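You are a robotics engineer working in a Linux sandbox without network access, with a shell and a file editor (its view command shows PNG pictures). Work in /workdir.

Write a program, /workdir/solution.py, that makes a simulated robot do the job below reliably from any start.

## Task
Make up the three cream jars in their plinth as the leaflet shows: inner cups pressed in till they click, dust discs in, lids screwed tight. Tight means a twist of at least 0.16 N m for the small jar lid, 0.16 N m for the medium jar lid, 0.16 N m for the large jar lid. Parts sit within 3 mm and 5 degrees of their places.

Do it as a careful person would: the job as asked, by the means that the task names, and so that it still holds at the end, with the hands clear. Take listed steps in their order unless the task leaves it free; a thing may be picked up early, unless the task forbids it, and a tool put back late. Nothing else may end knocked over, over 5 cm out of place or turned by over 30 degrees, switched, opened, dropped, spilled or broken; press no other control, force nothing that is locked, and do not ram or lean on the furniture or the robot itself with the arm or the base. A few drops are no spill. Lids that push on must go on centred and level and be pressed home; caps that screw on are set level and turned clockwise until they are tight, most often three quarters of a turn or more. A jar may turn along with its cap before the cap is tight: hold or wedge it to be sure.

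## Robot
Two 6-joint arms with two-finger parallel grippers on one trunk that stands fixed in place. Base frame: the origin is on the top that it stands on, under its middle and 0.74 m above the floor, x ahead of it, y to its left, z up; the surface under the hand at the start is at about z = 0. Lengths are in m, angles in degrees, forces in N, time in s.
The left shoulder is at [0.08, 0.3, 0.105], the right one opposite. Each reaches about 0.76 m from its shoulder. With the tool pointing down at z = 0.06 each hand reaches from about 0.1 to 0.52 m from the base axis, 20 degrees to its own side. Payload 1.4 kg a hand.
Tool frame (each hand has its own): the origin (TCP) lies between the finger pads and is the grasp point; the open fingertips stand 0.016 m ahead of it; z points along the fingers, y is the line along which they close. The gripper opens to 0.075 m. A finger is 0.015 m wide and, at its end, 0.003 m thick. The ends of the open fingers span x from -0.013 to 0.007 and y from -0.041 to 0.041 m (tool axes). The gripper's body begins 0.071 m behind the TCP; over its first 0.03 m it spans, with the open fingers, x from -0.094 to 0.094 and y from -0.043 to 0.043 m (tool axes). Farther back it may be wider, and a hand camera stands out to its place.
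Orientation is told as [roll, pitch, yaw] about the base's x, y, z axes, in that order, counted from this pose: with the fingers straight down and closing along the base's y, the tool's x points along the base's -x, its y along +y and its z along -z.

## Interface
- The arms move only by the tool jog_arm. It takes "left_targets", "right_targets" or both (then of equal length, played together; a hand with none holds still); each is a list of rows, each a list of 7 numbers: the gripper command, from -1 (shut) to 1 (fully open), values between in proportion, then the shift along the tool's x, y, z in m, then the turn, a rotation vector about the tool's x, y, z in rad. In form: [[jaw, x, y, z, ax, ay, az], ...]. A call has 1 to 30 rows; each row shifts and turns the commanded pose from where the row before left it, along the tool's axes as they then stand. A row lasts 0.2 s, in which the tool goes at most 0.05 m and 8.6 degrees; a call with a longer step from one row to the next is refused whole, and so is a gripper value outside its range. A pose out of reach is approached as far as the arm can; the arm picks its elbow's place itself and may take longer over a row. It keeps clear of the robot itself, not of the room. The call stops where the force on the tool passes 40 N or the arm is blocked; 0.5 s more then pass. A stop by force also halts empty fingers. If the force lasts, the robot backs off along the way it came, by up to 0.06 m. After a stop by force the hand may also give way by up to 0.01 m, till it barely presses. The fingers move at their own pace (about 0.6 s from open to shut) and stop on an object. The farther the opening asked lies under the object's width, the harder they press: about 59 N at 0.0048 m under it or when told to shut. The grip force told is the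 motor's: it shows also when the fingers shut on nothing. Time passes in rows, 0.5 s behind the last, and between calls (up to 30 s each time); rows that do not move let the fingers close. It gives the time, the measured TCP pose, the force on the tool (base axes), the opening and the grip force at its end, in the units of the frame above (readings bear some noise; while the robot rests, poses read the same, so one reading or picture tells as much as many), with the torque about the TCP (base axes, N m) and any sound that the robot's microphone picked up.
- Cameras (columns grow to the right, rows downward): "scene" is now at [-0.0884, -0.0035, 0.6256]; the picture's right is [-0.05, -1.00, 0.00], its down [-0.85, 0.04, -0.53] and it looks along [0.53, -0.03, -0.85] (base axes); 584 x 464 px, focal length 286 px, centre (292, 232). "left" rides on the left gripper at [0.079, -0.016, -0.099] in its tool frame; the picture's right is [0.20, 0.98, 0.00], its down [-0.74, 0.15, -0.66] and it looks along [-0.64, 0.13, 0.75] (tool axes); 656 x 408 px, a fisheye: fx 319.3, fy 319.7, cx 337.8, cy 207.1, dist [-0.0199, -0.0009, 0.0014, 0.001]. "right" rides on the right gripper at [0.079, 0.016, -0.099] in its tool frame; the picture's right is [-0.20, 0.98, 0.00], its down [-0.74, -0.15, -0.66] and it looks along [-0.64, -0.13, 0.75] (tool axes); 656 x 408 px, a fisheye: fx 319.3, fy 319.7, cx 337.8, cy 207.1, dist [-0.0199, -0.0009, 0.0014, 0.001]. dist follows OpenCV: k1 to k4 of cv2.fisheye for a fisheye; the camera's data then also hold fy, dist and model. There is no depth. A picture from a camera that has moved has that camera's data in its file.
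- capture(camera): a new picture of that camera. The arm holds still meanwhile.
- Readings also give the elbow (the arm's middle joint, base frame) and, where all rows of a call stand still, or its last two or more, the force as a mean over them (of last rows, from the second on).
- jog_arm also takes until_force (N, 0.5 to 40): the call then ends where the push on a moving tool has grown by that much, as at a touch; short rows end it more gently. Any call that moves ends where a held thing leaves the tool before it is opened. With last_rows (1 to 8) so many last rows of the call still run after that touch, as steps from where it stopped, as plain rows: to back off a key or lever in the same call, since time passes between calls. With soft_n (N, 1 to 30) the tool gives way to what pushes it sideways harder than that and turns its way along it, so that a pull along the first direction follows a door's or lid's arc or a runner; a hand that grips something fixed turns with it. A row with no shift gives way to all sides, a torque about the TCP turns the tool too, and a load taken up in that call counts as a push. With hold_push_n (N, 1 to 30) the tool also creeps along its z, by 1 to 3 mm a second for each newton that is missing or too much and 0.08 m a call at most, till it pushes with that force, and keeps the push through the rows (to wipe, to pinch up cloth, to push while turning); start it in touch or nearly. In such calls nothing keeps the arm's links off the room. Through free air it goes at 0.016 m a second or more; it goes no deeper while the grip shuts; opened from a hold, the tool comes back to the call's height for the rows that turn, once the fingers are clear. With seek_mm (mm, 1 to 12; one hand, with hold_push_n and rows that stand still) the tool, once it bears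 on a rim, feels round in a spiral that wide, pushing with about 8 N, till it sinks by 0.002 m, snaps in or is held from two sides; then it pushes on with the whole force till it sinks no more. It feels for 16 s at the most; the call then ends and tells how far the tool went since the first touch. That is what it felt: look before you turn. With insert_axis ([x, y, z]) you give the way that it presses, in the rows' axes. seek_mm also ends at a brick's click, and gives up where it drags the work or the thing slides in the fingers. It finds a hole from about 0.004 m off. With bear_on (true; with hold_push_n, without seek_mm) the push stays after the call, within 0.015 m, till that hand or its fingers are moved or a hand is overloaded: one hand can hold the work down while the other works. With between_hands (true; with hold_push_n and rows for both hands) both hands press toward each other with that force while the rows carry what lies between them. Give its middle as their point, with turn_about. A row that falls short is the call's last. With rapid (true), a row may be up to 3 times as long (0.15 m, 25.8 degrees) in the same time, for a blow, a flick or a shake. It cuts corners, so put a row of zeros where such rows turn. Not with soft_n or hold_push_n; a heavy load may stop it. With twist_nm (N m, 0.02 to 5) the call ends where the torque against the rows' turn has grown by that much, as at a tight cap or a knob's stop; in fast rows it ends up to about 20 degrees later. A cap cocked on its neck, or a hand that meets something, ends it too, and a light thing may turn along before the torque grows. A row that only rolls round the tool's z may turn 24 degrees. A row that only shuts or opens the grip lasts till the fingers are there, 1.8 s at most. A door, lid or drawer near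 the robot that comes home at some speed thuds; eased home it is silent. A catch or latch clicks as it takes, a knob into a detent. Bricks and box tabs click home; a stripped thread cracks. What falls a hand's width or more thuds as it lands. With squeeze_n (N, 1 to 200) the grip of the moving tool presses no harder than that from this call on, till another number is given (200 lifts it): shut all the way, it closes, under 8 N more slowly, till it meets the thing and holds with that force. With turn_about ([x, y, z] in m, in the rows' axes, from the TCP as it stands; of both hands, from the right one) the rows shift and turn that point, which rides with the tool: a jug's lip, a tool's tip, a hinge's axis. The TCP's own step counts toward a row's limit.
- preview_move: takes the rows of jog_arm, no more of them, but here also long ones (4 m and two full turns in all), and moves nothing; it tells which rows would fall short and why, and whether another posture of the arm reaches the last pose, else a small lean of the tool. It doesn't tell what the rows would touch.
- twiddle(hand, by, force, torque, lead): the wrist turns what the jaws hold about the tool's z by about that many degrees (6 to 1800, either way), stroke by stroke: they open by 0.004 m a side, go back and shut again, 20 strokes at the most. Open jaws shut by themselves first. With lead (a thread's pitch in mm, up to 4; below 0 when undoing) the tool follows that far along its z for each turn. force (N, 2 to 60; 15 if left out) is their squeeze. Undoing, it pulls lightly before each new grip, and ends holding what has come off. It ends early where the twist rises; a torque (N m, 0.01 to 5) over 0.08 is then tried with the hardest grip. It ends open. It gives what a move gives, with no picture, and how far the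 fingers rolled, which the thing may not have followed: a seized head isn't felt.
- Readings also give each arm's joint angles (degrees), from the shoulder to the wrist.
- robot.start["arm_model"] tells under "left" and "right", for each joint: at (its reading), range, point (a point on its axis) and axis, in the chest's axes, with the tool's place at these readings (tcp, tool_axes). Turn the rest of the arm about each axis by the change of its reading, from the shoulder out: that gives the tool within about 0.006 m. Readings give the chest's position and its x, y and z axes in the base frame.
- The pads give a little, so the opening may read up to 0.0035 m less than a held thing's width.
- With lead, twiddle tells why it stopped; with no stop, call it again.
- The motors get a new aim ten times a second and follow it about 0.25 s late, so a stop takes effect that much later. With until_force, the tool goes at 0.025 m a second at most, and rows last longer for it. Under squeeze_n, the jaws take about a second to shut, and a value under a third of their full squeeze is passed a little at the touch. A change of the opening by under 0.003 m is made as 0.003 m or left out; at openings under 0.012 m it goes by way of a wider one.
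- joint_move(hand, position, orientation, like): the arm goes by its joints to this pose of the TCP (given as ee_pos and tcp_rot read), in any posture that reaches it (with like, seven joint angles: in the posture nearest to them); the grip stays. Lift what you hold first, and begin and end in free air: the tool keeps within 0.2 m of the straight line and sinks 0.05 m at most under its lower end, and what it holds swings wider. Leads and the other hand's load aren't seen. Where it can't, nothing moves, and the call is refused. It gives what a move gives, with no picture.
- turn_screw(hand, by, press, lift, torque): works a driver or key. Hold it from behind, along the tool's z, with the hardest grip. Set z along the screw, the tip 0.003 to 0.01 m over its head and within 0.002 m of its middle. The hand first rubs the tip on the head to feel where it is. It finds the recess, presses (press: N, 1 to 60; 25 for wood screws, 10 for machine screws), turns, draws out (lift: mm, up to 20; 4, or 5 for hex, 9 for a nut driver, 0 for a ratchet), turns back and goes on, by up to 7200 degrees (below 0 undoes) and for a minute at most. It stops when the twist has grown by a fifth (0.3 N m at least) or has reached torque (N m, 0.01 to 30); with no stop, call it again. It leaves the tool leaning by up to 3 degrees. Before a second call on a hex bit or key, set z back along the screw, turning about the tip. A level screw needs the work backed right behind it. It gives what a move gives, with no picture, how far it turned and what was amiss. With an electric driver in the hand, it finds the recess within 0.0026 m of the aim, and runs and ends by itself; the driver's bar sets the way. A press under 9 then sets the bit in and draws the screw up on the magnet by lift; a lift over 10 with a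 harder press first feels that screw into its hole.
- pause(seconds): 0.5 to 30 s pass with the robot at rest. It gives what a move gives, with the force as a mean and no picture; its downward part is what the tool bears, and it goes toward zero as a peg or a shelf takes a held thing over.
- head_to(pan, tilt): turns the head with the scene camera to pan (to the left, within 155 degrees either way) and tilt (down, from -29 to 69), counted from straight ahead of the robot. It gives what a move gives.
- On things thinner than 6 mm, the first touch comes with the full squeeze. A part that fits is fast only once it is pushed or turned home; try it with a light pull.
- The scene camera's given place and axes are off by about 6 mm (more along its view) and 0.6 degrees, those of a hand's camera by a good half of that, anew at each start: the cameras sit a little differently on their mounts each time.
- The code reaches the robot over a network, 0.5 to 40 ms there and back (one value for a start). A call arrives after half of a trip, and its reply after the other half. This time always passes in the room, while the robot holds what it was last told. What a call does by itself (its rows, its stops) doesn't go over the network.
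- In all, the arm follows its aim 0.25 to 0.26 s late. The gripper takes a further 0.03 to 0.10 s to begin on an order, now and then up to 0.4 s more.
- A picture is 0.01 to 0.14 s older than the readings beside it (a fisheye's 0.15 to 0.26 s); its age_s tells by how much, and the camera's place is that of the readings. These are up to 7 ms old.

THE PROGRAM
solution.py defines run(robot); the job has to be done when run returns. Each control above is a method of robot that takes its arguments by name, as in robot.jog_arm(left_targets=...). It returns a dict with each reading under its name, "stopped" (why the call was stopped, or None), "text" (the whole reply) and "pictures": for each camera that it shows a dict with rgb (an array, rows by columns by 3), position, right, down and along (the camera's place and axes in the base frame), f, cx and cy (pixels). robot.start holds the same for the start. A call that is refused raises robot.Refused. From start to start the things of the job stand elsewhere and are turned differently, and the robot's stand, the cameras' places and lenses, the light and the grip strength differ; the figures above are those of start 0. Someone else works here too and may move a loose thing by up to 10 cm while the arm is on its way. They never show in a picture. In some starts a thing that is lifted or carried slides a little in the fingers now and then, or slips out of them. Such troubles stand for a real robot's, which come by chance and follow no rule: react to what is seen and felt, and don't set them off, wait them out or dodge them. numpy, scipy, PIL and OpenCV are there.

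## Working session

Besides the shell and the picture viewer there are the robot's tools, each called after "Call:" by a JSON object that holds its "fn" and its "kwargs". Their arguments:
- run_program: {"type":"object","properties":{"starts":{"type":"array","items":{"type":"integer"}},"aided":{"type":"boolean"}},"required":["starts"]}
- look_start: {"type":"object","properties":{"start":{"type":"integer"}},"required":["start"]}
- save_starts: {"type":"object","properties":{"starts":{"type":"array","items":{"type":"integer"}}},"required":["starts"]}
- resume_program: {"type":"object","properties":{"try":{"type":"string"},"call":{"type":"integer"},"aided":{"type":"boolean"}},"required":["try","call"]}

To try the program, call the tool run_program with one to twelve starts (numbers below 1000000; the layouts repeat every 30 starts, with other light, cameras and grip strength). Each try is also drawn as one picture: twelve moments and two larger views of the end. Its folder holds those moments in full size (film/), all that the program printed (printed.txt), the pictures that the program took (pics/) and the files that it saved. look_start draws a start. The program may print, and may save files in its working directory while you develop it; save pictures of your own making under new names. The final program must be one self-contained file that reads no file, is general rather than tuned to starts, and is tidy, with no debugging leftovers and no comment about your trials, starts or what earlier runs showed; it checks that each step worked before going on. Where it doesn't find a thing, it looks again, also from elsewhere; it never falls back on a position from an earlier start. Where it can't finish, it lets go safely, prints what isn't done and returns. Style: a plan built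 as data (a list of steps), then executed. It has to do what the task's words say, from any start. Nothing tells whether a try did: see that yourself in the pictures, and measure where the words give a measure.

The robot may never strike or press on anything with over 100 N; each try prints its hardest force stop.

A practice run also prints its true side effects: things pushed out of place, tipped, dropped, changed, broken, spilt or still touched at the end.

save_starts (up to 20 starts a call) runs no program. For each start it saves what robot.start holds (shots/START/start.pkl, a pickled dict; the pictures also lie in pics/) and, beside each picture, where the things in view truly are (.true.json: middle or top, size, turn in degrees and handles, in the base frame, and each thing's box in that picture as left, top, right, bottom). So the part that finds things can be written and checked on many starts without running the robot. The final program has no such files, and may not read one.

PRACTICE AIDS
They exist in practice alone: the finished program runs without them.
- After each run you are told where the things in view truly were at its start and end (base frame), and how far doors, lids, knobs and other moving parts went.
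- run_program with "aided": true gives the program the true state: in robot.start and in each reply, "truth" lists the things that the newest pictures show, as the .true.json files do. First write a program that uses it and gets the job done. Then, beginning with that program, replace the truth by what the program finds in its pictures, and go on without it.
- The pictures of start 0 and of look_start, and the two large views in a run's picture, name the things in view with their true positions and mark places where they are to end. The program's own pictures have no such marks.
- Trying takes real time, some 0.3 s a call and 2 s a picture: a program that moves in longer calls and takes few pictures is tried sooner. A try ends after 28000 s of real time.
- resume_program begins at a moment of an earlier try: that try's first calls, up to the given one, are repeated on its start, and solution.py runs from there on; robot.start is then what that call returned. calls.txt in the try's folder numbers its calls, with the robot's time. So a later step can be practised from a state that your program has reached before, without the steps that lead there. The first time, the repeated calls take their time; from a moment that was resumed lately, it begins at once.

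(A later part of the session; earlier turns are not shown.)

```bash
cd /workdir && cat src/a_math.py src/b_shapes.py
```

```text
"""Makes up three cream jars in their plinth, in the leaflet's order: jars, cups, discs, lids.

All places are told in a room frame that is tied to the plinth. Each arm is calibrated against the
plinth with its hand camera, and each part is found by fitting its edges to the pictures.
"""
import contextlib
import functools
import itertools
from dataclasses import dataclass

import cv2
import numpy as np
from scipy.optimize import least_squares, linear_sum_assignment
from scipy.spatial import ConvexHull

# ---------------------------------------------------------------- poses

DEG = np.pi / 180
X_AXIS, Y_AXIS, UP = np.eye(3)
TOOL_DOWN = np.diag([-1.0, 1.0, -1.0])


def rot(vector):
    return cv2.Rodrigues(np.asarray(vector, float))[0]


def rotvec(R):
    axis = np.array([R[2, 1] - R[1, 2], R[0, 2] - R[2, 0], R[1, 0] - R[0, 1]]) / 2
    sine, cosine = np.linalg.norm(axis), (np.trace(R) - 1) / 2
    if sine < 1e-6:
        return axis if cosine > 0 else cv2.Rodrigues(np.array(R))[0].ravel()
    return axis / sine * np.arctan2(sine, cosine)


def pose(R=np.eye(3), p=(0, 0, 0)):
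    M = np.eye(4)
    M[:3, :3], M[:3, 3] = R, p
    return M


def inverse(M):
    return pose(M[:3, :3].T, -M[:3, :3].T @ M[:3, 3])


def carry(M, points):
    return np.asarray(points) @ M[:3, :3].T + M[:3, 3]


def step_pose(step):
    """The pose of a shift and a rotation vector."""
    return pose(rot(step[3:]), step[:3])


def pose_step(M):
    return np.r_[M[:3, 3], rotvec(M[:3, :3])]


def shifted(M, shift):
    return pose(M[:3, :3], M[:3, 3] + shift)


def unit(v):
    v = np.asarray(v, float)
    return v / (np.linalg.norm(v, axis=-1, keepdims=True) + 1e-12)


def dot(a, b):
    return (a * b).sum(-1)


def angle(a, b):
    return np.arccos(np.clip(dot(unit(a), unit(b)), -1, 1))


def swing(a, b):
    """The least rotation that takes direction a to direction b."""
    return rot(unit(np.cross(a, b)) * angle(a, b))


def heading(yaw):
    return np.array([np.cos(yaw), np.sin(yaw), 0.0])


def wrap(value, period=2 * np.pi):
    return (value + period / 2) % period - period / 2


def between(A, B, share):
    turn = rotvec(A[:3, :3].T @ B[:3, :3])
    return pose(A[:3, :3] @ rot(turn * share), A[:3, 3] + (B[:3, 3] - A[:3, 3]) * share)


def tilt(M):
    return angle(M[:3, 2], UP)


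def bearing(v):
    return np.arctan2(v[1], v[0])


def turned(M, R, point):
    """A pose turned about a point."""
    return pose(R, point - R @ point) @ M
from a_math import *
# ---------------------------------------------------------------- shapes

# Colour keys: which of a picture's three channels rises on stepping onto a face across its edge.
LIGHT, PINK, GOLD = np.eye(3)
DARK, ANY, UNSEEN = -LIGHT, np.zeros(3), np.full(3, np.nan)
CHANNELS = np.array([[0.33, 0.34, 0.33], [1.0, -1.0, 0.0], [0.5, 0.25, -0.75]], np.float32)


class Ring:
    """A solid ring or cylinder about the z axis."""

    def __init__(self, inner, outer, low, high):
        self.inner, self.outer, self.low, self.high = inner, outer, low, high

    def cuts(self, points, eye, margin):
        """Whether the solid, grown by margin, stands between each point and the eye."""
        ray = eye - points
        rise = np.where(np.abs(ray[:, 2]) < 1e-9, 1e-9, ray[:, 2])
        ends = (np.array([[self.low - margin], [self.high + margin]]) - points[:, 2]) / rise
        first, last = ends.min(0).clip(0, 1), ends.max(0).clip(0, 1)
        start, ray = points[:, :2], ray[:, :2]
        nearest = np.clip(-dot(start, ray) / (dot(ray, ray) + 1e-12), first, last)
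        radius = [np.linalg.norm(start + t[:, None] * ray, axis=1) for t in (nearest, first, last)]
        return ((last > first) & (radius[0] < self.outer + margin)
                & (np.maximum(radius[1], radius[2]) > self.inner - margin))

    def gap(self, points):
        """About how far each point lies outside the solid."""
        radius, z = np.hypot(points[:, 0], points[:, 1]), points[:, 2]
        return np.max([radius - self.outer, z - self.high, self.low - z], axis=0)

    def corners(self):
        turn = np.arange(24) * 15 * DEG
        return np.array([[self.outer * np.cos(a), self.outer * np.sin(a), z]
                         for a in turn for z in (self.low, self.high)])


class Hull:
    """A convex solid."""

    def __init__(self, vertices):
        self.vertices = np.array(vertices, float)
        self.planes = np.unique(ConvexHull(self.vertices).equations.round(7), axis=0)

    def cuts(self, points, eye, margin):
        beyond = points @ self.planes[:, :3].T + self.planes[:, 3] - margin
        rate = (eye - points) @ self.planes[:, :3].T
        rate = np.where(np.abs(rate) < 1e-12, 1e-12, rate)
        first = np.where(rate < 0, -beyond / rate, 0).max(1).clip(0, None)
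        last = np.where(rate > 0, -beyond / rate, 1).min(1).clip(None, 1)
        return last > first

    def gap(self, points):
        return (points @ self.planes[:, :3].T + self.planes[:, 3]).max(1)

    def corners(self):
        return self.vertices


def box(xs, ys, zs):
    return Hull(list(itertools.product(xs, ys, zs)))


def block(half_x, half_y, low, high):
    return box((-half_x, half_x), (-half_y, half_y), (low, high))


def edge(points, tangents, face, other, outline, crease=UNSEEN, fillet=0.0):
    """Samples of an edge between two faces, as rows.

    outline is the colour key where just one of the faces shows, crease the key for stepping onto
    the first face where both show."""
    n = len(points)
    columns = [points, tangents, face, other, outline, crease]
    return np.hstack([np.broadcast_to(c, (n, 3)) for c in columns] + [np.full((n, 1), fillet)])


def line(a, b, face, other, outline, crease=UNSEEN, fillet=0.0, count=10):
    a, b = np.array(a, float), np.array(b, float)
    share = (np.arange(count) + 0.7) / (count + 0.4)
    return edge(a + (b - a) * share[:, None], unit(b - a), face, other, outline, crease, fillet)


def circle(radius, z, face, wall, outline, crease=UNSEEN, fillet=0.0, count=56):
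    """The edge between a flat face and a wall that looks outward (1) or inward (-1)."""
    turn = (np.arange(count) + 0.5) * 2 * np.pi / count
    radial = np.c_[np.cos(turn), np.sin(turn), np.zeros(count)]
    return edge(radial * radius + UP * z, np.cross(UP, radial), face, wall * radial, outline, crease, fillet)


def underside(radius, z, key):
    """A circle that counts only when it is seen from below."""
    rows = circle(radius, z, -UP, 1, key, key)
    rows[:, 9:12] = 0.05 * rows[:, 9:12] - UP
    return rows


def square(middle, half, face, wall, outline, crease=UNSEEN, fillet=0.0, counts=(10, 10)):
    """The same as circle, for a rectangle."""
    rows = []
    for (out, along), sign in itertools.product(((0, 1), (1, 0)), (1, -1)):
        normal, span = sign * np.eye(3)[out], np.eye(3)[along] * half[along]
        centre = np.array(middle) + normal * half[out]
        rows.append(line(centre - span, centre + span, face, wall * normal, outline, crease, fillet,
                         counts[along]))
    return np.vstack(rows)


def posts(half, low, high, outline, crease=UNSEEN, fillet=0.0, count=8):
    """The four upright edges of a block."""
    return np.vstack([line((a * half[0], b * half[1], low), (a * half[0], b * half[1], high),
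                           a * X_AXIS, b * Y_AXIS, outline, crease, fillet, count)
                      for a, b in itertools.product((1, -1), repeat=2)])


class Shape:
    """A thing's solids, its edges and its round walls (radius, low, high, colour key)."""

    def __init__(self, solids, edges, walls=()):
        self.solids, self.edges, self.walls = solids, np.vstack(edges), walls
        self.corners = np.vstack([solid.corners() for solid in solids])
        self.middle = (self.corners.min(0) + self.corners.max(0)) / 2
        self.extent = np.linalg.norm(self.corners - self.middle, axis=1).max()

    def gap(self, points):
        return np.min([solid.gap(points) for solid in self.solids], axis=0)

    def hides(self, points, eye, margin):
        return np.any([solid.cuts(points, eye, margin) for solid in self.solids], axis=0)

    def contour(self, eye):
        """Edge points, their outward directions, colour keys and visibility, as seen from eye."""
        rows = [self.edges]
        for (radius, low, high, key), side in itertools.product(self.walls, (1, -1)):
            spread = np.arccos(min(1.0, radius / (np.hypot(*eye[:2]) + 1e-9)))
            radial = heading(np.arctan2(eye[1], eye[0]) + side * spread)
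            toward = side * np.cross(radial, UP)
            rows.append(line(radius * radial + UP * low, radius * radial + UP * high,
                             radial + toward, radial - toward, key, count=8))
        rows = np.vstack(rows)
        points, tangents, face, other, outline, crease = np.split(rows[:, :18], 6, axis=1)
        sight = unit(eye - points)
        facing = np.c_[dot(face, sight), dot(other, sight)]
        both = facing.min(1) > 0
        outward = unit(np.cross(tangents, sight))
        outward *= np.sign(dot(outward, np.where(both[:, None], other - face, other + face)))[:, None]
        keys = np.where(both[:, None], crease, outline)
        points = points + outward * rows[:, 18:]
        seen = (facing.max(1) > 0.03) & ~np.isnan(keys[:, 0]) & ~self.hides(points, eye, -0.0003)
        return points, outward, np.nan_to_num(keys), seen


class Group:
    """Shapes at fixed places to one another, to be fitted as one."""

    def __init__(self, members):
        self.members = members

    def contour(self, eye):
        contours = []
        for shape, place in self.members:
            points, outward, keys, seen = shape.contour(carry(inverse(place), eye))
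            points = carry(place, points)
            for other, there in self.members:
                if other is not shape:
                    seen[seen] = ~other.hides(carry(inverse(there), points[seen]), carry(inverse(there), eye), 0.0005)
            contours.append((points, outward @ place[:3, :3].T, keys, seen))
        return [np.concatenate(column) for column in zip(*contours)]


def jar_shape(half, height):
    shoulder, neck, bore, fillet = height - 0.0088, half - 0.0037, half - 0.007, 0.0015
    core = (half - fillet, half - fillet)
    edges = [square((0, 0, shoulder - fillet), core, UP, 1, PINK, fillet=fillet),
             square((0, 0, fillet), core, -UP, 1, PINK, fillet=fillet),
             posts(core, fillet, shoulder - fillet, PINK, fillet=fillet),
             circle(neck, height, UP, 1, PINK), circle(bore, height, UP, -1, LIGHT, LIGHT)]
    solids = [block(half - fillet / 2, half - fillet / 2, fillet / 2, shoulder - fillet / 2),
              Ring(bore, neck, shoulder - fillet, height)]
    return Shape(solids, edges)


def cup_shape(half, height):
    flange, body, bore, lip, foot = half - 0.0046, half - 0.0071, half - 0.009, 0.0015, 0.0025
    edges = [circle(flange, height, UP, 1, ANY, ANY), circle(bore, height, UP, -1, LIGHT, LIGHT),
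             circle(body - foot, foot, -UP, 1, ANY, ANY, fillet=foot)]
    solids = [Ring(bore, body, foot, height - lip), Ring(bore, flange, height - lip, height),
              Ring(0, body - foot, 0, foot)]
    return Shape(solids, edges, [(body, foot, height - lip, ANY)])


def disc_shape(half, height):
    radius, plug, deck, plate, tab = half - 0.00475, half - 0.0105, 0.0077, 0.0015, (0.00855, 0.00125)
    edges = [circle(radius, deck, UP, 1, LIGHT, LIGHT, count=72),
             square((0, 0, height), tab, UP, 1, ANY, ANY, counts=(8, 1)),
             square((0, 0, deck), tab, -UP, 1, ANY, counts=(8, 1)),
             posts(tab, deck, height, ANY, count=3),
             underside(radius, deck - plate, LIGHT), underside(plug, 0, ANY)]
    solids = [Ring(0, plug, 0, deck - plate), Ring(0, radius, deck - plate, deck), block(*tab, deck, height)]
    return Shape(solids, edges)


def lid_shape(half, height):
    bore, ceiling = half - 0.0035, height - 0.0025
    edges = [circle(half, height - 0.0003, UP, 1, GOLD, ANY), circle(half, 0, -UP, 1, GOLD - 0.4 * PINK, ANY),
             circle(bore, 0, -UP, -1, ANY, ANY), circle(bore, ceiling, -UP, -1, UNSEEN, ANY, count=28)]
    solids = [Ring(bore, half, 0, height), Ring(0, half, ceiling, height)]
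    return Shape(solids, edges, [(half, 0, height, GOLD)])


# A finger's sections from its tip back: z, near x, far x, inner and outer y beyond the half opening.
FINGER = np.array([[15.5, 6.8, -5.0, 0.15, 2.75], [-11.3, 6.8, -28.2, 0.9, 7.5], [-44, 7, -58, 3.1, 21.1]]) / 1000
TIP = FINGER[0, 0]
BITE = 0.006         # how far behind the tips the fingers bear on a part


@functools.cache
def hand_shape(opening):
    solids, edges = [box((-0.09, 0.012), (-0.06, 0.06), (-0.1, -0.066))], []
    for side in (1, -1):
        rings = np.array([[(x, side * (opening / 2 + y), z)
                           for x, y in ((close, inner), (close, outer), (far, outer), (far, inner))]
                          for z, close, far, inner, outer in FINGER])
        solids.append(Hull(np.vstack([rings[2], rings[2] + (0, side * 0.003, -0.025)])))
        for level, (end, root) in enumerate(zip(rings, rings[1:])):
            across, along = end + root - np.roll(end + root, 1, 0), end - root + np.roll(end - root, 1, 0)
            faces = side * unit(np.cross(across, along))
            solids.append(Hull(np.vstack([end, root])))
            edges += [line(end[k], root[k], faces[k], faces[(k + 1) % 4], DARK, count=12) for k in (0, 1, 3)]
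            if level == 0:
                edges += [line(end[k - 1], end[k], UP, faces[k], DARK, count=3) for k in (0, 1)]
    return Shape(solids, edges)


# The plinth's frame lies in the middle of its top.
PLINTH_HALF, PLINTH_TOP, POCKET_DEPTH = (0.044, 0.128), 0.032, 0.0092
POCKETS = [(0.005, 0.084, 0.0217), (0.005, 0.008, 0.0257), (0.005, -0.076, 0.0297)]
BOARD_HALF, BOARD_TOP, BOARD_SHIFT = (0.14, 0.335), 0.008, 0.002


def plinth_shape():
    """A floor's edge is hollow, so its key is the other way round."""
    wide, long = PLINTH_HALF
    edges = [square((0, 0, 0), PLINTH_HALF, UP, 1, DARK, LIGHT, counts=(10, 30))]
    spans, done = [], long
    for x, y, half in POCKETS:
        edges += [square((x, y, 0), (half, half), UP, -1, DARK, LIGHT),
                  square((x, y, -POCKET_DEPTH), (half, half), UP, -1, UNSEEN, DARK)]
        spans += [((-wide, wide), (y + half, done)), ((-wide, x - half), (y - half, y + half)),
                  ((x + half, wide), (y - half, y + half))]
        done = y - half
    spans.append(((-wide, wide), (-long, done)))
    heights = (BOARD_TOP - PLINTH_TOP, 0)
    return Shape([box(xs, ys, heights) for xs, ys in spans], edges)


def leaflet_shape(half, margin):
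    """The leaflet leans back from the middle of its foot."""
    back, high = 0.153, 0.265
    face = unit([-high, 0, back])
    edges = [line((back, -half, high), (back, half, high), face, X_AXIS, LIGHT, count=24)]
    edges += [line((0, y, 0), (back, y, high), face, X_AXIS + y * Y_AXIS / 20, LIGHT, count=20) for y in (-half, half)]
    section = ((-margin, 0), (back - margin, high + margin), (back + 0.04, high + margin), (back + 0.04, 0))
    return Shape([Hull([(x, side * (half + margin), z) for x, z in section for side in (1, -1)])], edges)


PLINTH = plinth_shape()
LEAFLET_HALF, LEAFLET_NEAR = 0.21, (0.168, 0.03, 0)      # about where it stands from the board's middle
```

```bash
cd /workdir && cat src/c_vision.py src/d_arm.py
```

```text
from b_shapes import *
# ---------------------------------------------------------------- pictures and edge fitting

EDGE_BIAS = 0.25     # pixels by which an edge is seen toward its bright side
GOLD_BIAS = 0.4      # pixels by which a gold thing looks smaller than it is
EDGE_NOISE = 0.7     # pixels; generous, since neighbouring samples err alike
PAD = 64
TABLE_HUE = np.array([1.045, 1.0, 0.92])      # to a camera without a colour cast


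def balanced(rgb):
    """A picture freed of colour cast and poor exposure, by the table that makes up its bright part."""
    samples = np.float32(rgb[::4, ::4]).reshape(-1, 3)
    samples = samples[samples.max(1) < 250]
    bright = np.median(samples[samples.sum(1) >= np.percentile(samples.sum(1), 80)], axis=0) + 0.1
    gains = np.float32(TABLE_HUE * np.clip(bright[1], 155, 210) / bright)
    return np.minimum(rgb * gains, 255 * gains.min())


def camera_pose(data):
    left, _, right = np.linalg.svd(np.array([data["right"], data["down"], data["along"]]).T)
    return pose(left @ right, data["position"])


class Lens:
    def __init__(self, data):
        self.focal = np.array([data["f"], data.get("fy", data["f"])])
        self.centre = np.array([data["cx"], data["cy"]])
        self.dist = data.get("dist")
        self.size = np.array(data["rgb"].shape[1::-1])

    def project(self, points):
        if self.dist is None:
            return points[..., :2] / np.maximum(points[..., 2:], 1e-6) * self.focal + self.centre
        off = np.linalg.norm(points[..., :2], axis=-1, keepdims=True) + 1e-12
        theta = np.arctan2(off, points[..., 2:])
        bent = theta * np.polyval([*self.dist[::-1], 1], theta ** 2)
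        return points[..., :2] / off * bent * self.focal + self.centre

    def covers(self, pixels, margin=4):
        inside = ((pixels > margin) & (pixels < self.size - 1 - margin)).all(-1)
        if self.dist is None:
            return inside
        return inside & (np.linalg.norm((pixels - self.centre) / self.focal, axis=-1) < 0.98)


@dataclass
class Fit:
    pose: np.ndarray      # in the room
    info: np.ndarray      # inverse covariance of a step in the thing's own axes, by its edges alone
    support: float        # share of the edges in view that the picture bears out
    view: float           # share of the edges facing the camera that are in view
    count: int            # edge samples borne out
    breadth: float = 0.0  # the support across the way that the fewest of these edges run

    @property
    def evidence(self):
        """Edge samples borne out, less a share of those that are not."""
        return self.count * (1 - 0.6 * (1 - self.support) / max(self.support, 0.01))


def shares(pixels):
    """How much of a contour's length each of its samples stands for."""
    apart = ((pixels[:, None] - pixels) ** 2).sum(2)
    lengths = 1 / np.exp(-apart / (0.004 * apart.max() + 1e-9)).sum(1)
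    return lengths / lengths.sum()


class Picture(Lens):
    """A picture with its camera's pose in the room and the things known to stand in the way."""

    def __init__(self, data, camera, blockers=()):
        super().__init__(data)
        self.camera, self.blockers = camera, list(blockers)
        self.rgb = balanced(data["rgb"])
        self.channels = self.rgb @ CHANNELS.T
        grain = self.channels - cv2.blur(self.channels, (3, 3))
        self.faint = 1.5 + 2.0 * np.median(np.abs(grain[::3, ::3]), axis=(0, 1))
        self.slopes = {}

    def pixels(self, points):
        return self.project(carry(inverse(self.camera), points))

    def hidden(self, points, blockers=(), margin=0.0012):
        found = np.zeros(len(points), bool)
        rays = unit(points - self.camera[:3, 3])
        for shape, place in [*self.blockers, *blockers]:
            toward = carry(place, shape.middle) - self.camera[:3, 3]
            close = toward @ toward - (rays @ toward) ** 2 < (shape.extent + margin) ** 2
            if close.any():
                back = inverse(place)
                found[close] |= shape.hides(carry(back, points[close]), carry(back, self.camera[:3, 3]), margin)
        return found

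    def edges(self, shape, place, blockers=()):
        """A shape's edge samples in view: points, pixels, normals, keys, and their share of all."""
        points, outward, keys, seen = shape.contour(carry(inverse(place), self.camera[:3, 3]))
        points, outward, keys = points[seen], outward[seen], keys[seen]
        there = carry(place, points)
        pixels = self.pixels(there)
        tangents = np.cross(outward @ place[:3, :3].T, there - self.camera[:3, 3])
        along = unit(self.pixels(there + 1e-3 * tangents) - pixels)
        normals = np.c_[-along[:, 1], along[:, 0]]
        normals *= np.sign(dot(normals, self.pixels(carry(place, points + 1e-4 * outward)) - pixels))[:, None]
        keep = self.covers(pixels) & ~self.hidden(there, blockers)
        return points[keep], pixels[keep], normals[keep], keys[keep], keep.sum() / max(len(keep), 1)

    def measure(self, pixels, normals, keys, reach):
        """How far along each normal the likeliest edge lies, and how clear it is (0 to 1)."""
        steps = np.arange(-reach - 1.5, reach + 1.6, 0.5)
        across = pixels[:, None] + steps[None, :, None] * normals[:, None]
        along = np.c_[-normals[:, 1], normals[:, 0]][:, None]
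        left, centre, right = (cv2.remap(self.channels, np.float32(across + k * along), None, cv2.INTER_LINEAR,
                                         borderMode=cv2.BORDER_REPLICATE) / self.faint for k in (-1.2, 0, 1.2))
        profile, steps = (left + centre + right) / 3, steps[1:-1]
        rise, skew = profile[:, :-2] - profile[:, 2:], (left - right)[:, 1:-1] / 2.4
        keyed = np.abs(keys).sum(1, keepdims=True) > 0
        strength = np.where(keyed, dot(rise, keys[:, None]).clip(0), np.linalg.norm(rise * [1, 0.5, 0.5], axis=2))
        peaks = np.zeros_like(strength)
        middle = strength[:, 2:-2]
        peaks[:, 2:-2] = middle * ((middle >= strength[:, 1:-3]) & (middle >= strength[:, 3:-1]))
        best = np.argmax(peaks / (peaks + 4) * np.exp(-0.5 * (steps / reach) ** 2), 1).clip(2, len(steps) - 3)
        rows, beside = np.arange(len(best)), np.arange(-2, 3)
        weights = (strength[rows[:, None], best[:, None] + beside] - 0.4 * strength[rows, best, None]).clip(1e-9)
        offsets = steps[best] + 0.5 * (weights @ beside) / weights.sum(1)
        offsets += EDGE_BIAS * np.tanh(rise[rows, best, 0] / 3) + GOLD_BIAS * (keys @ GOLD)
        askew = np.linalg.norm(skew[rows, best] * np.where(keyed, np.abs(keys), [1, 0.5, 0.5]), axis=1)
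        peak = peaks[rows, best]
        return offsets, ((peak - 0.7) / 1.5).clip(0, 1) * (1.5 - 2 * askew / (peak + 1e-9)).clip(0, 1)

    def fit(self, shape, place, prior, blockers=(), reaches=(4, 3, 2, 1.5)):
        """Moves a shape onto its edges. prior(pose) gives misfits in standard deviations."""
        for reach in reaches:
            points, pixels, normals, keys, view = self.edges(shape, place, blockers)
            if len(points) < 8:
                return Fit(place, np.zeros((6, 6)), 0.0, view, 0)
            offsets, clear = self.measure(pixels, normals, keys, reach)
            moved = self.pixels(carry(place, points + 1e-5 * np.eye(3)[:, None]))
            pull = dot(moved - pixels, normals).T / 1e-5
            slope = np.c_[pull, np.cross(points, pull)]
            misfit = prior(place)
            bias = np.stack([prior(place @ step_pose(1e-5 * e)) - misfit for e in np.eye(6)], 1) / 1e-5
            step = np.zeros(6)
            for width in (reach, reach / 2, reach / 3, reach / 3):
                weights = clear / (1 + ((offsets - slope @ step) / width) ** 2) / EDGE_NOISE ** 2
                info = slope.T @ (weights[:, None] * slope)
                step = np.linalg.solve(info + bias.T @ bias + np.eye(6),
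                                       slope.T @ (weights * offsets) - bias.T @ misfit)
            place = place @ step_pose(step)
            borne = clear * np.exp(-0.5 * ((offsets - slope @ step) / 0.7) ** 2)
        lengths = borne * shares(pixels)
        breadth = abs(np.linalg.eigvalsh(normals.T @ (lengths[:, None] * normals))[0])
        return Fit(place, info, float(lengths.sum()), view, int(borne.sum()), float(breadth))

    def slope(self, blur):
        if blur not in self.slopes:
            soft = cv2.GaussianBlur(self.channels, (0, 0), blur) * blur / self.faint
            planes = [np.pad(np.gradient(soft, axis=a), ((PAD, PAD), (PAD, PAD), (0, 0))) for a in (1, 0)]
            self.slopes[blur] = [np.ascontiguousarray(p.transpose(2, 0, 1), np.float32) for p in planes]
        return self.slopes[blur]

    def search(self, shape, places, reach, blockers=(), keep=3):
        """Slides each guess across the picture by up to reach (m); gives the best few poses."""
        found = []
        for place in places:
            _, pixels, normals, keys, _ = self.edges(shape, place, blockers)
            if len(pixels) < 8:
                continue
            sight = place[:3, 3] - self.camera[:3, 3]
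            span = int(min(PAD - 2, reach * self.focal[0] / np.linalg.norm(sight) + 1))
            stride = 1 if span < 10 else 2
            slope_x, slope_y = self.slope(0.8 * stride)
            shifts = np.mgrid[-span:span + 1:stride, -span:span + 1:stride].reshape(2, -1).T
            column, row = (np.round(pixels).astype(int) + PAD).T
            index = np.ravel_multi_index((np.abs(keys).argmax(1), row, column), slope_x.shape)
            index = index[:, None] + shifts @ [1, slope_x.shape[2]]
            x, y, nx, ny = slope_x.take(index), slope_y.take(index), *np.float32(normals.T[:, :, None])
            sign = np.float32(keys.sum(1, keepdims=True))
            rise = -(x * nx + y * ny)
            rise = (np.where(sign == 0, np.abs(rise), rise * sign) - np.abs(x * ny - y * nx)).clip(0)
            scores = (rise / (rise + 1.5)).sum(0) / (len(pixels) + 10)
            side = unit(np.cross(sight, self.camera[:3, 1]))
            ways = np.array([side, unit(np.cross(sight, side))])
            rates = (self.pixels(place[:3, 3] + 1e-4 * ways) - self.pixels(place[:3, 3])) / 1e-4
            found.append((scores.max(), shifted(place, np.linalg.solve(rates.T, shifts[scores.argmax()]) @ ways)))
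        return [place for _, place in sorted(found, key=lambda item: -item[0])[:keep]]

    def find(self, shape, places, reach, prior, blockers=(), keep=3):
        fits = [self.fit(shape, place, prior(place), blockers)
                for place in self.search(shape, places, reach, blockers, keep)]
        return max(fits, key=lambda fit: fit.evidence, default=Fit(places[0], np.zeros((6, 6)), 0.0, 0.0, 0))


def near(place, shift, turn):
    """A prior: about this pose, within shift (m) and turn (rad) along its own axes."""
    back, spread = inverse(place), np.r_[np.broadcast_to(shift, 3), np.broadcast_to(turn, 3)]
    return lambda other: pose_step(back @ other) / spread
from c_vision import *
# ---------------------------------------------------------------- the arm's chain and its errors

JOINTS = [0, 1, 3, 4, 5, 6]
# Errors of an arm: its base (shift, turn), its joints' zeros, its camera's mount (shift, turn).
ERROR_MEAN = np.r_[0.003, 0, -0.003, 0, -0.9 * DEG, 0, np.zeros(12)]
ERROR_SPREAD = np.r_[0.012, 0.01, 0.005, np.array([0.5, 0.5, 1, 0.7, 0.7, 0.7, 2.5, 2, 2.5]) * DEG,
                     [0.004] * 3, [0.25 * DEG] * 3]
VIEW_SPREAD = np.r_[[0.0005] * 3, [0.13 * DEG] * 3]
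CALIBRATION_VIEWS, MOST_VIEWS = 8, 24
# The robot keeps balls round its hand (x, y, z, radius, and how they follow the fingers) off columns
# on its stand (x, y, top, radius). Both are given for the left arm.
NARROW = 0.02
GUARDS = np.array([[95, -19, -90, 19, 0], [-19, 0, -80, 58, 0], [-13, 0, -26, 45, 500], [-13, 0, -26, 45, -500],
                   [-57, 0, -83, 57, 400], [-57, 0, -83, 57, -400]]) / 1000
COLUMNS = np.array([[60, 300, 113, 50], [68, 225, 48, 20], [-3, 0, 54, 36], [-45, 0, 600, 12],
                    [68, -225, 48, 20], [60, -300, 400, 55]]) / 1000


class Chain:
    """The arm's joints as the motors read them, and where the tool then truly is."""

    def __init__(self, start, side):
        model, chest = start["arm_model"][side], np.array(start["chest position"])
        axes = unit(np.array(model["axis"])[JOINTS])
        # In both arms, the first and the last joint are counted counter-clockwise from above.
        self.signs = np.array([np.sign(axes[0, 2]), 1, 1, 1, 1, np.sign(axes[5, 2])])
        self.points, self.axes = np.array(model["point"])[JOINTS] + chest, axes * self.signs[:, None]
        self.home = np.radians(model["at"])[JOINTS] * self.signs
        self.limits = np.sort(np.radians(model["range"])[JOINTS] * self.signs[:, None])
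        self.limits[2, 0] = 30 * DEG       # a straighter elbow is hard to steer
        left, _, right = np.linalg.svd(np.array(model["tool_axes"]).T)
        self.tool = pose(left @ right, model["tcp"] + chest)
        self.told_mount = inverse(self.read(self.home)) @ camera_pose(start["pictures"][side])
        self.mirror = np.array([1, np.sign(self.points[0, 1]), 1])
        self.errors = ERROR_MEAN.copy()
        self.views, self.finger_views = [], []

    def links(self, joints):
        M, points, axes = np.eye(4), [], []
        for point, axis, turn in zip(self.points, self.axes, joints - self.home):
            points.append(carry(M, point))
            axes.append(M[:3, :3] @ axis)
            R = rot(axis * turn)
            M = M @ pose(R, point - R @ point)
        return M @ self.tool, np.array(points), np.array(axes)

    def read(self, joints):
        return self.links(joints)[0]

    def true(self, joints, errors=None):
        errors = self.errors if errors is None else errors
        return step_pose(errors[:6]) @ self.read(joints + errors[6:12])

    def mount(self, errors=None):
        return step_pose((self.errors if errors is None else errors)[12:]) @ self.told_mount

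    def solve(self, goal, joints):
        """The joints that read as this pose, or None."""
        for _ in range(14):
            M, points, axes = self.links(joints)
            miss = np.r_[goal[:3, 3] - M[:3, 3], 0.2 * rotvec(goal[:3, :3] @ M[:3, :3].T)]
            if np.linalg.norm(miss) < 2e-5:
                return joints
            slope = np.vstack([np.cross(axes, M[:3, 3] - points).T, 0.2 * axes.T])
            step = np.linalg.solve(slope.T @ slope + 1e-6 * np.eye(6), slope.T @ miss)
            joints = joints + step * min(1, 0.5 / np.abs(step).max())
        return None

    def reach(self, goal):
        """The joints that truly bring the tool to this pose, whatever their limits, or None."""
        out = carry(goal @ inverse(self.tool), self.points[3]) - self.points[0]
        shoulder, elbow = (np.interp(np.hypot(*out[:2]), (0.12, 0.36, 0.47), angles) * DEG
                           for angles in ((-32, 21, 45), (140, 90, 55)))
        lean = np.arcsin(np.clip(goal[:3, 2] @ heading(bearing(out)), -1, 1))
        roll = wrap(np.arctan2(-goal[0, 1], goal[1, 1]) - bearing(out))
        guess = np.array([bearing(out), shoulder, elbow, np.pi - shoulder - elbow - lean, np.pi / 2, roll])
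        if abs(roll) > 145 * DEG:
            return None
        joints = self.solve(inverse(step_pose(self.errors[:6])) @ goal, guess)
        return None if joints is None else joints - self.errors[6:12]

    def room(self, joints, opening=NARROW):
        """How far the joints are from their limits, or about how far from bringing the hand to a column."""
        if joints is None:
            return -np.inf
        balls = GUARDS[:, :3] + np.outer(GUARDS[:, 4], Y_AXIS) * max(0, opening - NARROW)
        apart = carry(self.read(joints), balls * self.mirror)[:, None] * self.mirror - COLUMNS[:, :3]
        gaps = np.linalg.norm(apart.clip((-1, -1, 0), None), axis=2) - GUARDS[:, 3:4] - COLUMNS[:, 3]
        return min(*(joints - self.limits[:, 0]), *(self.limits[:, 1] - joints), gaps.min() / 0.2)

    def learn_fingers(self, seen, info):
        """Takes in a view of the fingers: the tool's pose as seen from the camera."""
        spread = np.linalg.inv(info + np.eye(6)) + np.diag(VIEW_SPREAD ** 2) / 4
        self.finger_views.append((inverse(seen), np.linalg.cholesky(np.linalg.inv(spread)).T))
        self.adjust()

    def learn_plinth(self, joints, seen, info, plinth):
        """Takes in a view of the plinth: its pose as seen from the camera at these joints."""
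        spread = np.linalg.inv(info + np.eye(6)) + np.diag(VIEW_SPREAD ** 2)
        self.views.append((joints, inverse(seen), np.linalg.cholesky(np.linalg.inv(spread)).T, plinth))
        if len(self.views) > MOST_VIEWS:
            apart = [min(np.linalg.norm(a[0] - b[0]) for b in self.views if b is not a) for a in self.views]
            self.views.pop(int(np.argmin(apart)))
        self.adjust()

    def adjust(self):
        def misfit(errors):
            mount = self.mount(errors)
            rows = [weight @ pose_step(back @ inverse(self.true(joints, errors) @ mount) @ plinth)
                    for joints, back, weight, plinth in self.views]
            rows += [weight @ pose_step(back @ inverse(mount)) for back, weight in self.finger_views]
            return np.concatenate(rows + [(errors - ERROR_MEAN) / ERROR_SPREAD])

        self.errors = least_squares(misfit, self.errors, x_scale=ERROR_SPREAD, loss="soft_l1", f_scale=2,
                                    max_nfev=6 if len(self.views) < 10 else 3).x


# ---------------------------------------------------------------- moving an arm

OPEN = 0.075
PLAY = 0.13 * DEG           # backlash of the first joint, to either side
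ROW_SHIFT, ROW_TURN = 0.035, 8 * DEG
JOINT_MARGIN = 1.5 * DEG


class Trouble(Exception):
    """A step did not go as it should."""


class Arm:
    """One arm. Its poses are the tool's true ones, in the room."""

    def __init__(self, robot, side):
        self.robot, self.side, self.sign = robot, side, 1 if side == "left" else -1
        self.chain = Chain(robot.start, side)
        self.base = self.chain.points[0] * (1, 1, 0)
        self.trim = np.eye(4)        # what the last look found amiss with the calibration here
        self.jaw, self.play, self.joints = OPEN, np.zeros(6), self.chain.home
        self.held, self.grip = None, None       # the part in the fingers and its pose in the tool's frame
        self.span = 0.0                         # its width between them
        self.snaps = 0
        self.take(robot.start)

    def take(self, reply):
        roll, pitch, yaw = np.radians(reply[f"{self.side}_tcp_rot"])
        self.read = pose(rot(UP * yaw) @ rot(Y_AXIS * pitch) @ rot(X_AXIS * roll) @ TOOL_DOWN,
                         reply[f"{self.side}_ee_pos"])
        rounded = np.radians(reply[f"{self.side}_joint angles"])[JOINTS] * self.chain.signs
        joints = self.chain.solve(self.read, rounded)
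        joints = rounded if joints is None else joints
        self.play[0] = np.clip(self.play[0] - (joints[0] - self.joints[0]), -PLAY, PLAY)
        self.joints = joints
        self.short = f"{self.side} hand out of reach" in reply["text"]
        self.opening = reply[f"{self.side}_gripper_width"]
        self.snaps += any(told.startswith("heard") and "snap" in told for told in reply["text"].splitlines())
        return reply

    @property
    def tool(self):
        return self.trim @ self.chain.true(self.joints + self.play)

    def joints_for(self, goal):
        return self.chain.reach(inverse(self.trim) @ goal)

    def reaches(self, goal, margin=JOINT_MARGIN):
        return self.chain.room(self.joints_for(goal)) > margin

    def azimuth(self, point):
        return bearing(point - self.base)

    def leaned(self, goal, pivot=None, most=44 * DEG, margin=JOINT_MARGIN):
        """The pose, leaning outward about a point as far as the arm needs to reach it, or None."""
        across = np.cross(heading(self.azimuth(goal[:3, 3])), UP)
        for lean in np.r_[0:6 * DEG:DEG, 6 * DEG:44 * DEG:2 * DEG]:
            other = turned(goal, rot(across * lean), goal[:3, 3] if pivot is None else pivot)
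            if lean <= most and self.reaches(other, margin):
                return other
        return None

    def targets(self, steps):
        return {f"{self.side}_targets": [[2 * self.jaw / OPEN - 1, *map(float, step)] for step in steps]}

    def allows(self, goals):
        """Asks the robot whether it would let the tool get to a few poses, one after another."""
        marks = [self.joints_for(goal) for goal in goals]
        lead = np.linspace(self.joints, marks[0], 6)[1:-1]
        reads = [self.read, *map(self.chain.read, [*lead, *marks])]
        reply = self.robot.preview_move(**self.targets(pose_step(inverse(a) @ b) for a, b in zip(reads, reads[1:])))
        short = str(reply.get(f"{self.side} hand would fall short", "")).split("(")[0]
        return not any(int(row) > len(lead) for row in short if row.isdigit())

    def jog(self, steps, **options):
        """Plays steps of the tool in its own axes, and gives the last reply."""
        for first in range(0, len(steps), 30):
            reply = self.take(self.robot.jog_arm(**self.targets(steps[first:first + 30]), **options))
            if self.held and "left the tool" in (reply["stopped"] or ""):
                self.lose()
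            if reply["stopped"] or self.short:
                break
        return reply

    def take_posture(self, joints):
        """Goes to a posture joint by joint, which frees an arm that is stuck at its joints' ends."""
        read = self.chain.read(joints)
        R = read[:3, :3] @ TOOL_DOWN
        angles = np.degrees([np.arctan2(R[2, 1], R[2, 2]), -np.arcsin(R[2, 0]), bearing(R[:, 0])])
        like = np.insert(np.degrees(joints * self.chain.signs), 2, 0)
        self.take(self.robot.joint_move(hand=self.side, position=read[:3, 3].tolist(), orientation=angles.tolist(),
                                        like=like.tolist()))

    def lose(self):
        """Notes where the held part left the fingers."""
        part, self.held = self.held, None
        part.trace = carry(self.tool @ self.grip, part.shape.middle)
        self.spread(self.span + 0.012)
        raise Trouble("it slipped out of the fingers")

    def check_hold(self):
        if self.opening < max(0.0012, self.span - 0.012):
            self.lose()

    def masks(self, eye, point):
        """Whether the arm stands between an eye and a point."""
        joints = self.chain.links(self.joints)[1]
        bones = np.vstack([np.linspace(a, b, 8) for a, b in zip([self.base, *joints], joints)])
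        return np.linalg.norm(np.cross(bones - eye, unit(point - eye)), axis=1).min() < 0.04

    def follow(self, reads, pace=1.0, **options):
        """Goes through poses as the motors read them."""
        steps = []
        for A, B in zip([self.read, *reads], reads):
            step = pose_step(inverse(A) @ B)
            count = int(max(np.linalg.norm(step[:3]) / ROW_SHIFT, np.linalg.norm(step[3:]) / ROW_TURN) / pace) + 1
            marks = [between(A, B, k / count) for k in range(count + 1)]
            steps += [pose_step(inverse(a) @ b) for a, b in zip(marks, marks[1:])]
        return self.jog(steps, **options)

    def glide(self, goal, pace=1.0, **options):
        """Goes straight to a pose near by."""
        joints = self.joints_for(goal)
        if joints is None:
            return self.follow([self.read @ inverse(self.tool) @ goal], pace, **options)
        return self.follow([self.chain.read(joints - self.play)], pace, **options)

    def miss(self, goal, point=(0, 0, 0)):
        """By how much a point of the tool, and the tool's bearing, fall short of a goal."""
        tool = self.tool
        return carry(goal, point) - carry(tool, point), np.linalg.norm(rotvec(goal[:3, :3] @ tool[:3, :3].T))

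    def settle(self, goal, within, point=(0, 0, 0), height=0.0015, tries=8):
        """Creeps up on a pose against the joints' friction; tells whether it got there."""
        for attempt in range(tries + 1):
            shift, turn = self.miss(goal, point)
            if np.hypot(*shift[:2]) < within and abs(shift[2]) < height and turn < 0.9 * DEG:
                return True
            if attempt == tries or self.glide(goal)["stopped"]:
                return False

    def draw(self, goal):
        """Goes to a pose near by, and keeps on till the soft joints have followed."""
        way = unit(self.miss(goal)[0])
        for _ in range(4):
            if self.glide(goal, 0.5)["stopped"] or self.short or self.miss(goal)[0] @ way < 0.003:
                break

    def feel_to(self, goal, point, force):
        """Goes gently to a pose near by, and tells whether it got there without meeting anything."""
        touches = 0
        for _ in range(6):
            touches += bool(self.glide(goal, 0.1, until_force=force)["stopped"])
            if touches > 1 or np.linalg.norm(self.miss(goal, point)[0]) < 0.004:
                break
        return np.linalg.norm(self.miss(goal, point)[0]) < 0.006

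    def ease(self):
        """Takes off the push that the soft joints keep from a press."""
        self.still(12, hold_push_n=1)

    def still(self, rows, **options):
        return self.jog(np.zeros((rows, 6)), **options)

    def spread(self, opening):
        self.jaw = float(np.clip(opening, 0, OPEN))
        self.still(2)

    def shut(self, squeeze):
        self.jaw = 0.0
        if self.still(6, squeeze_n=squeeze)[f"{self.side}_finger_force"] < 0.6 * squeeze:
            self.still(4)
```

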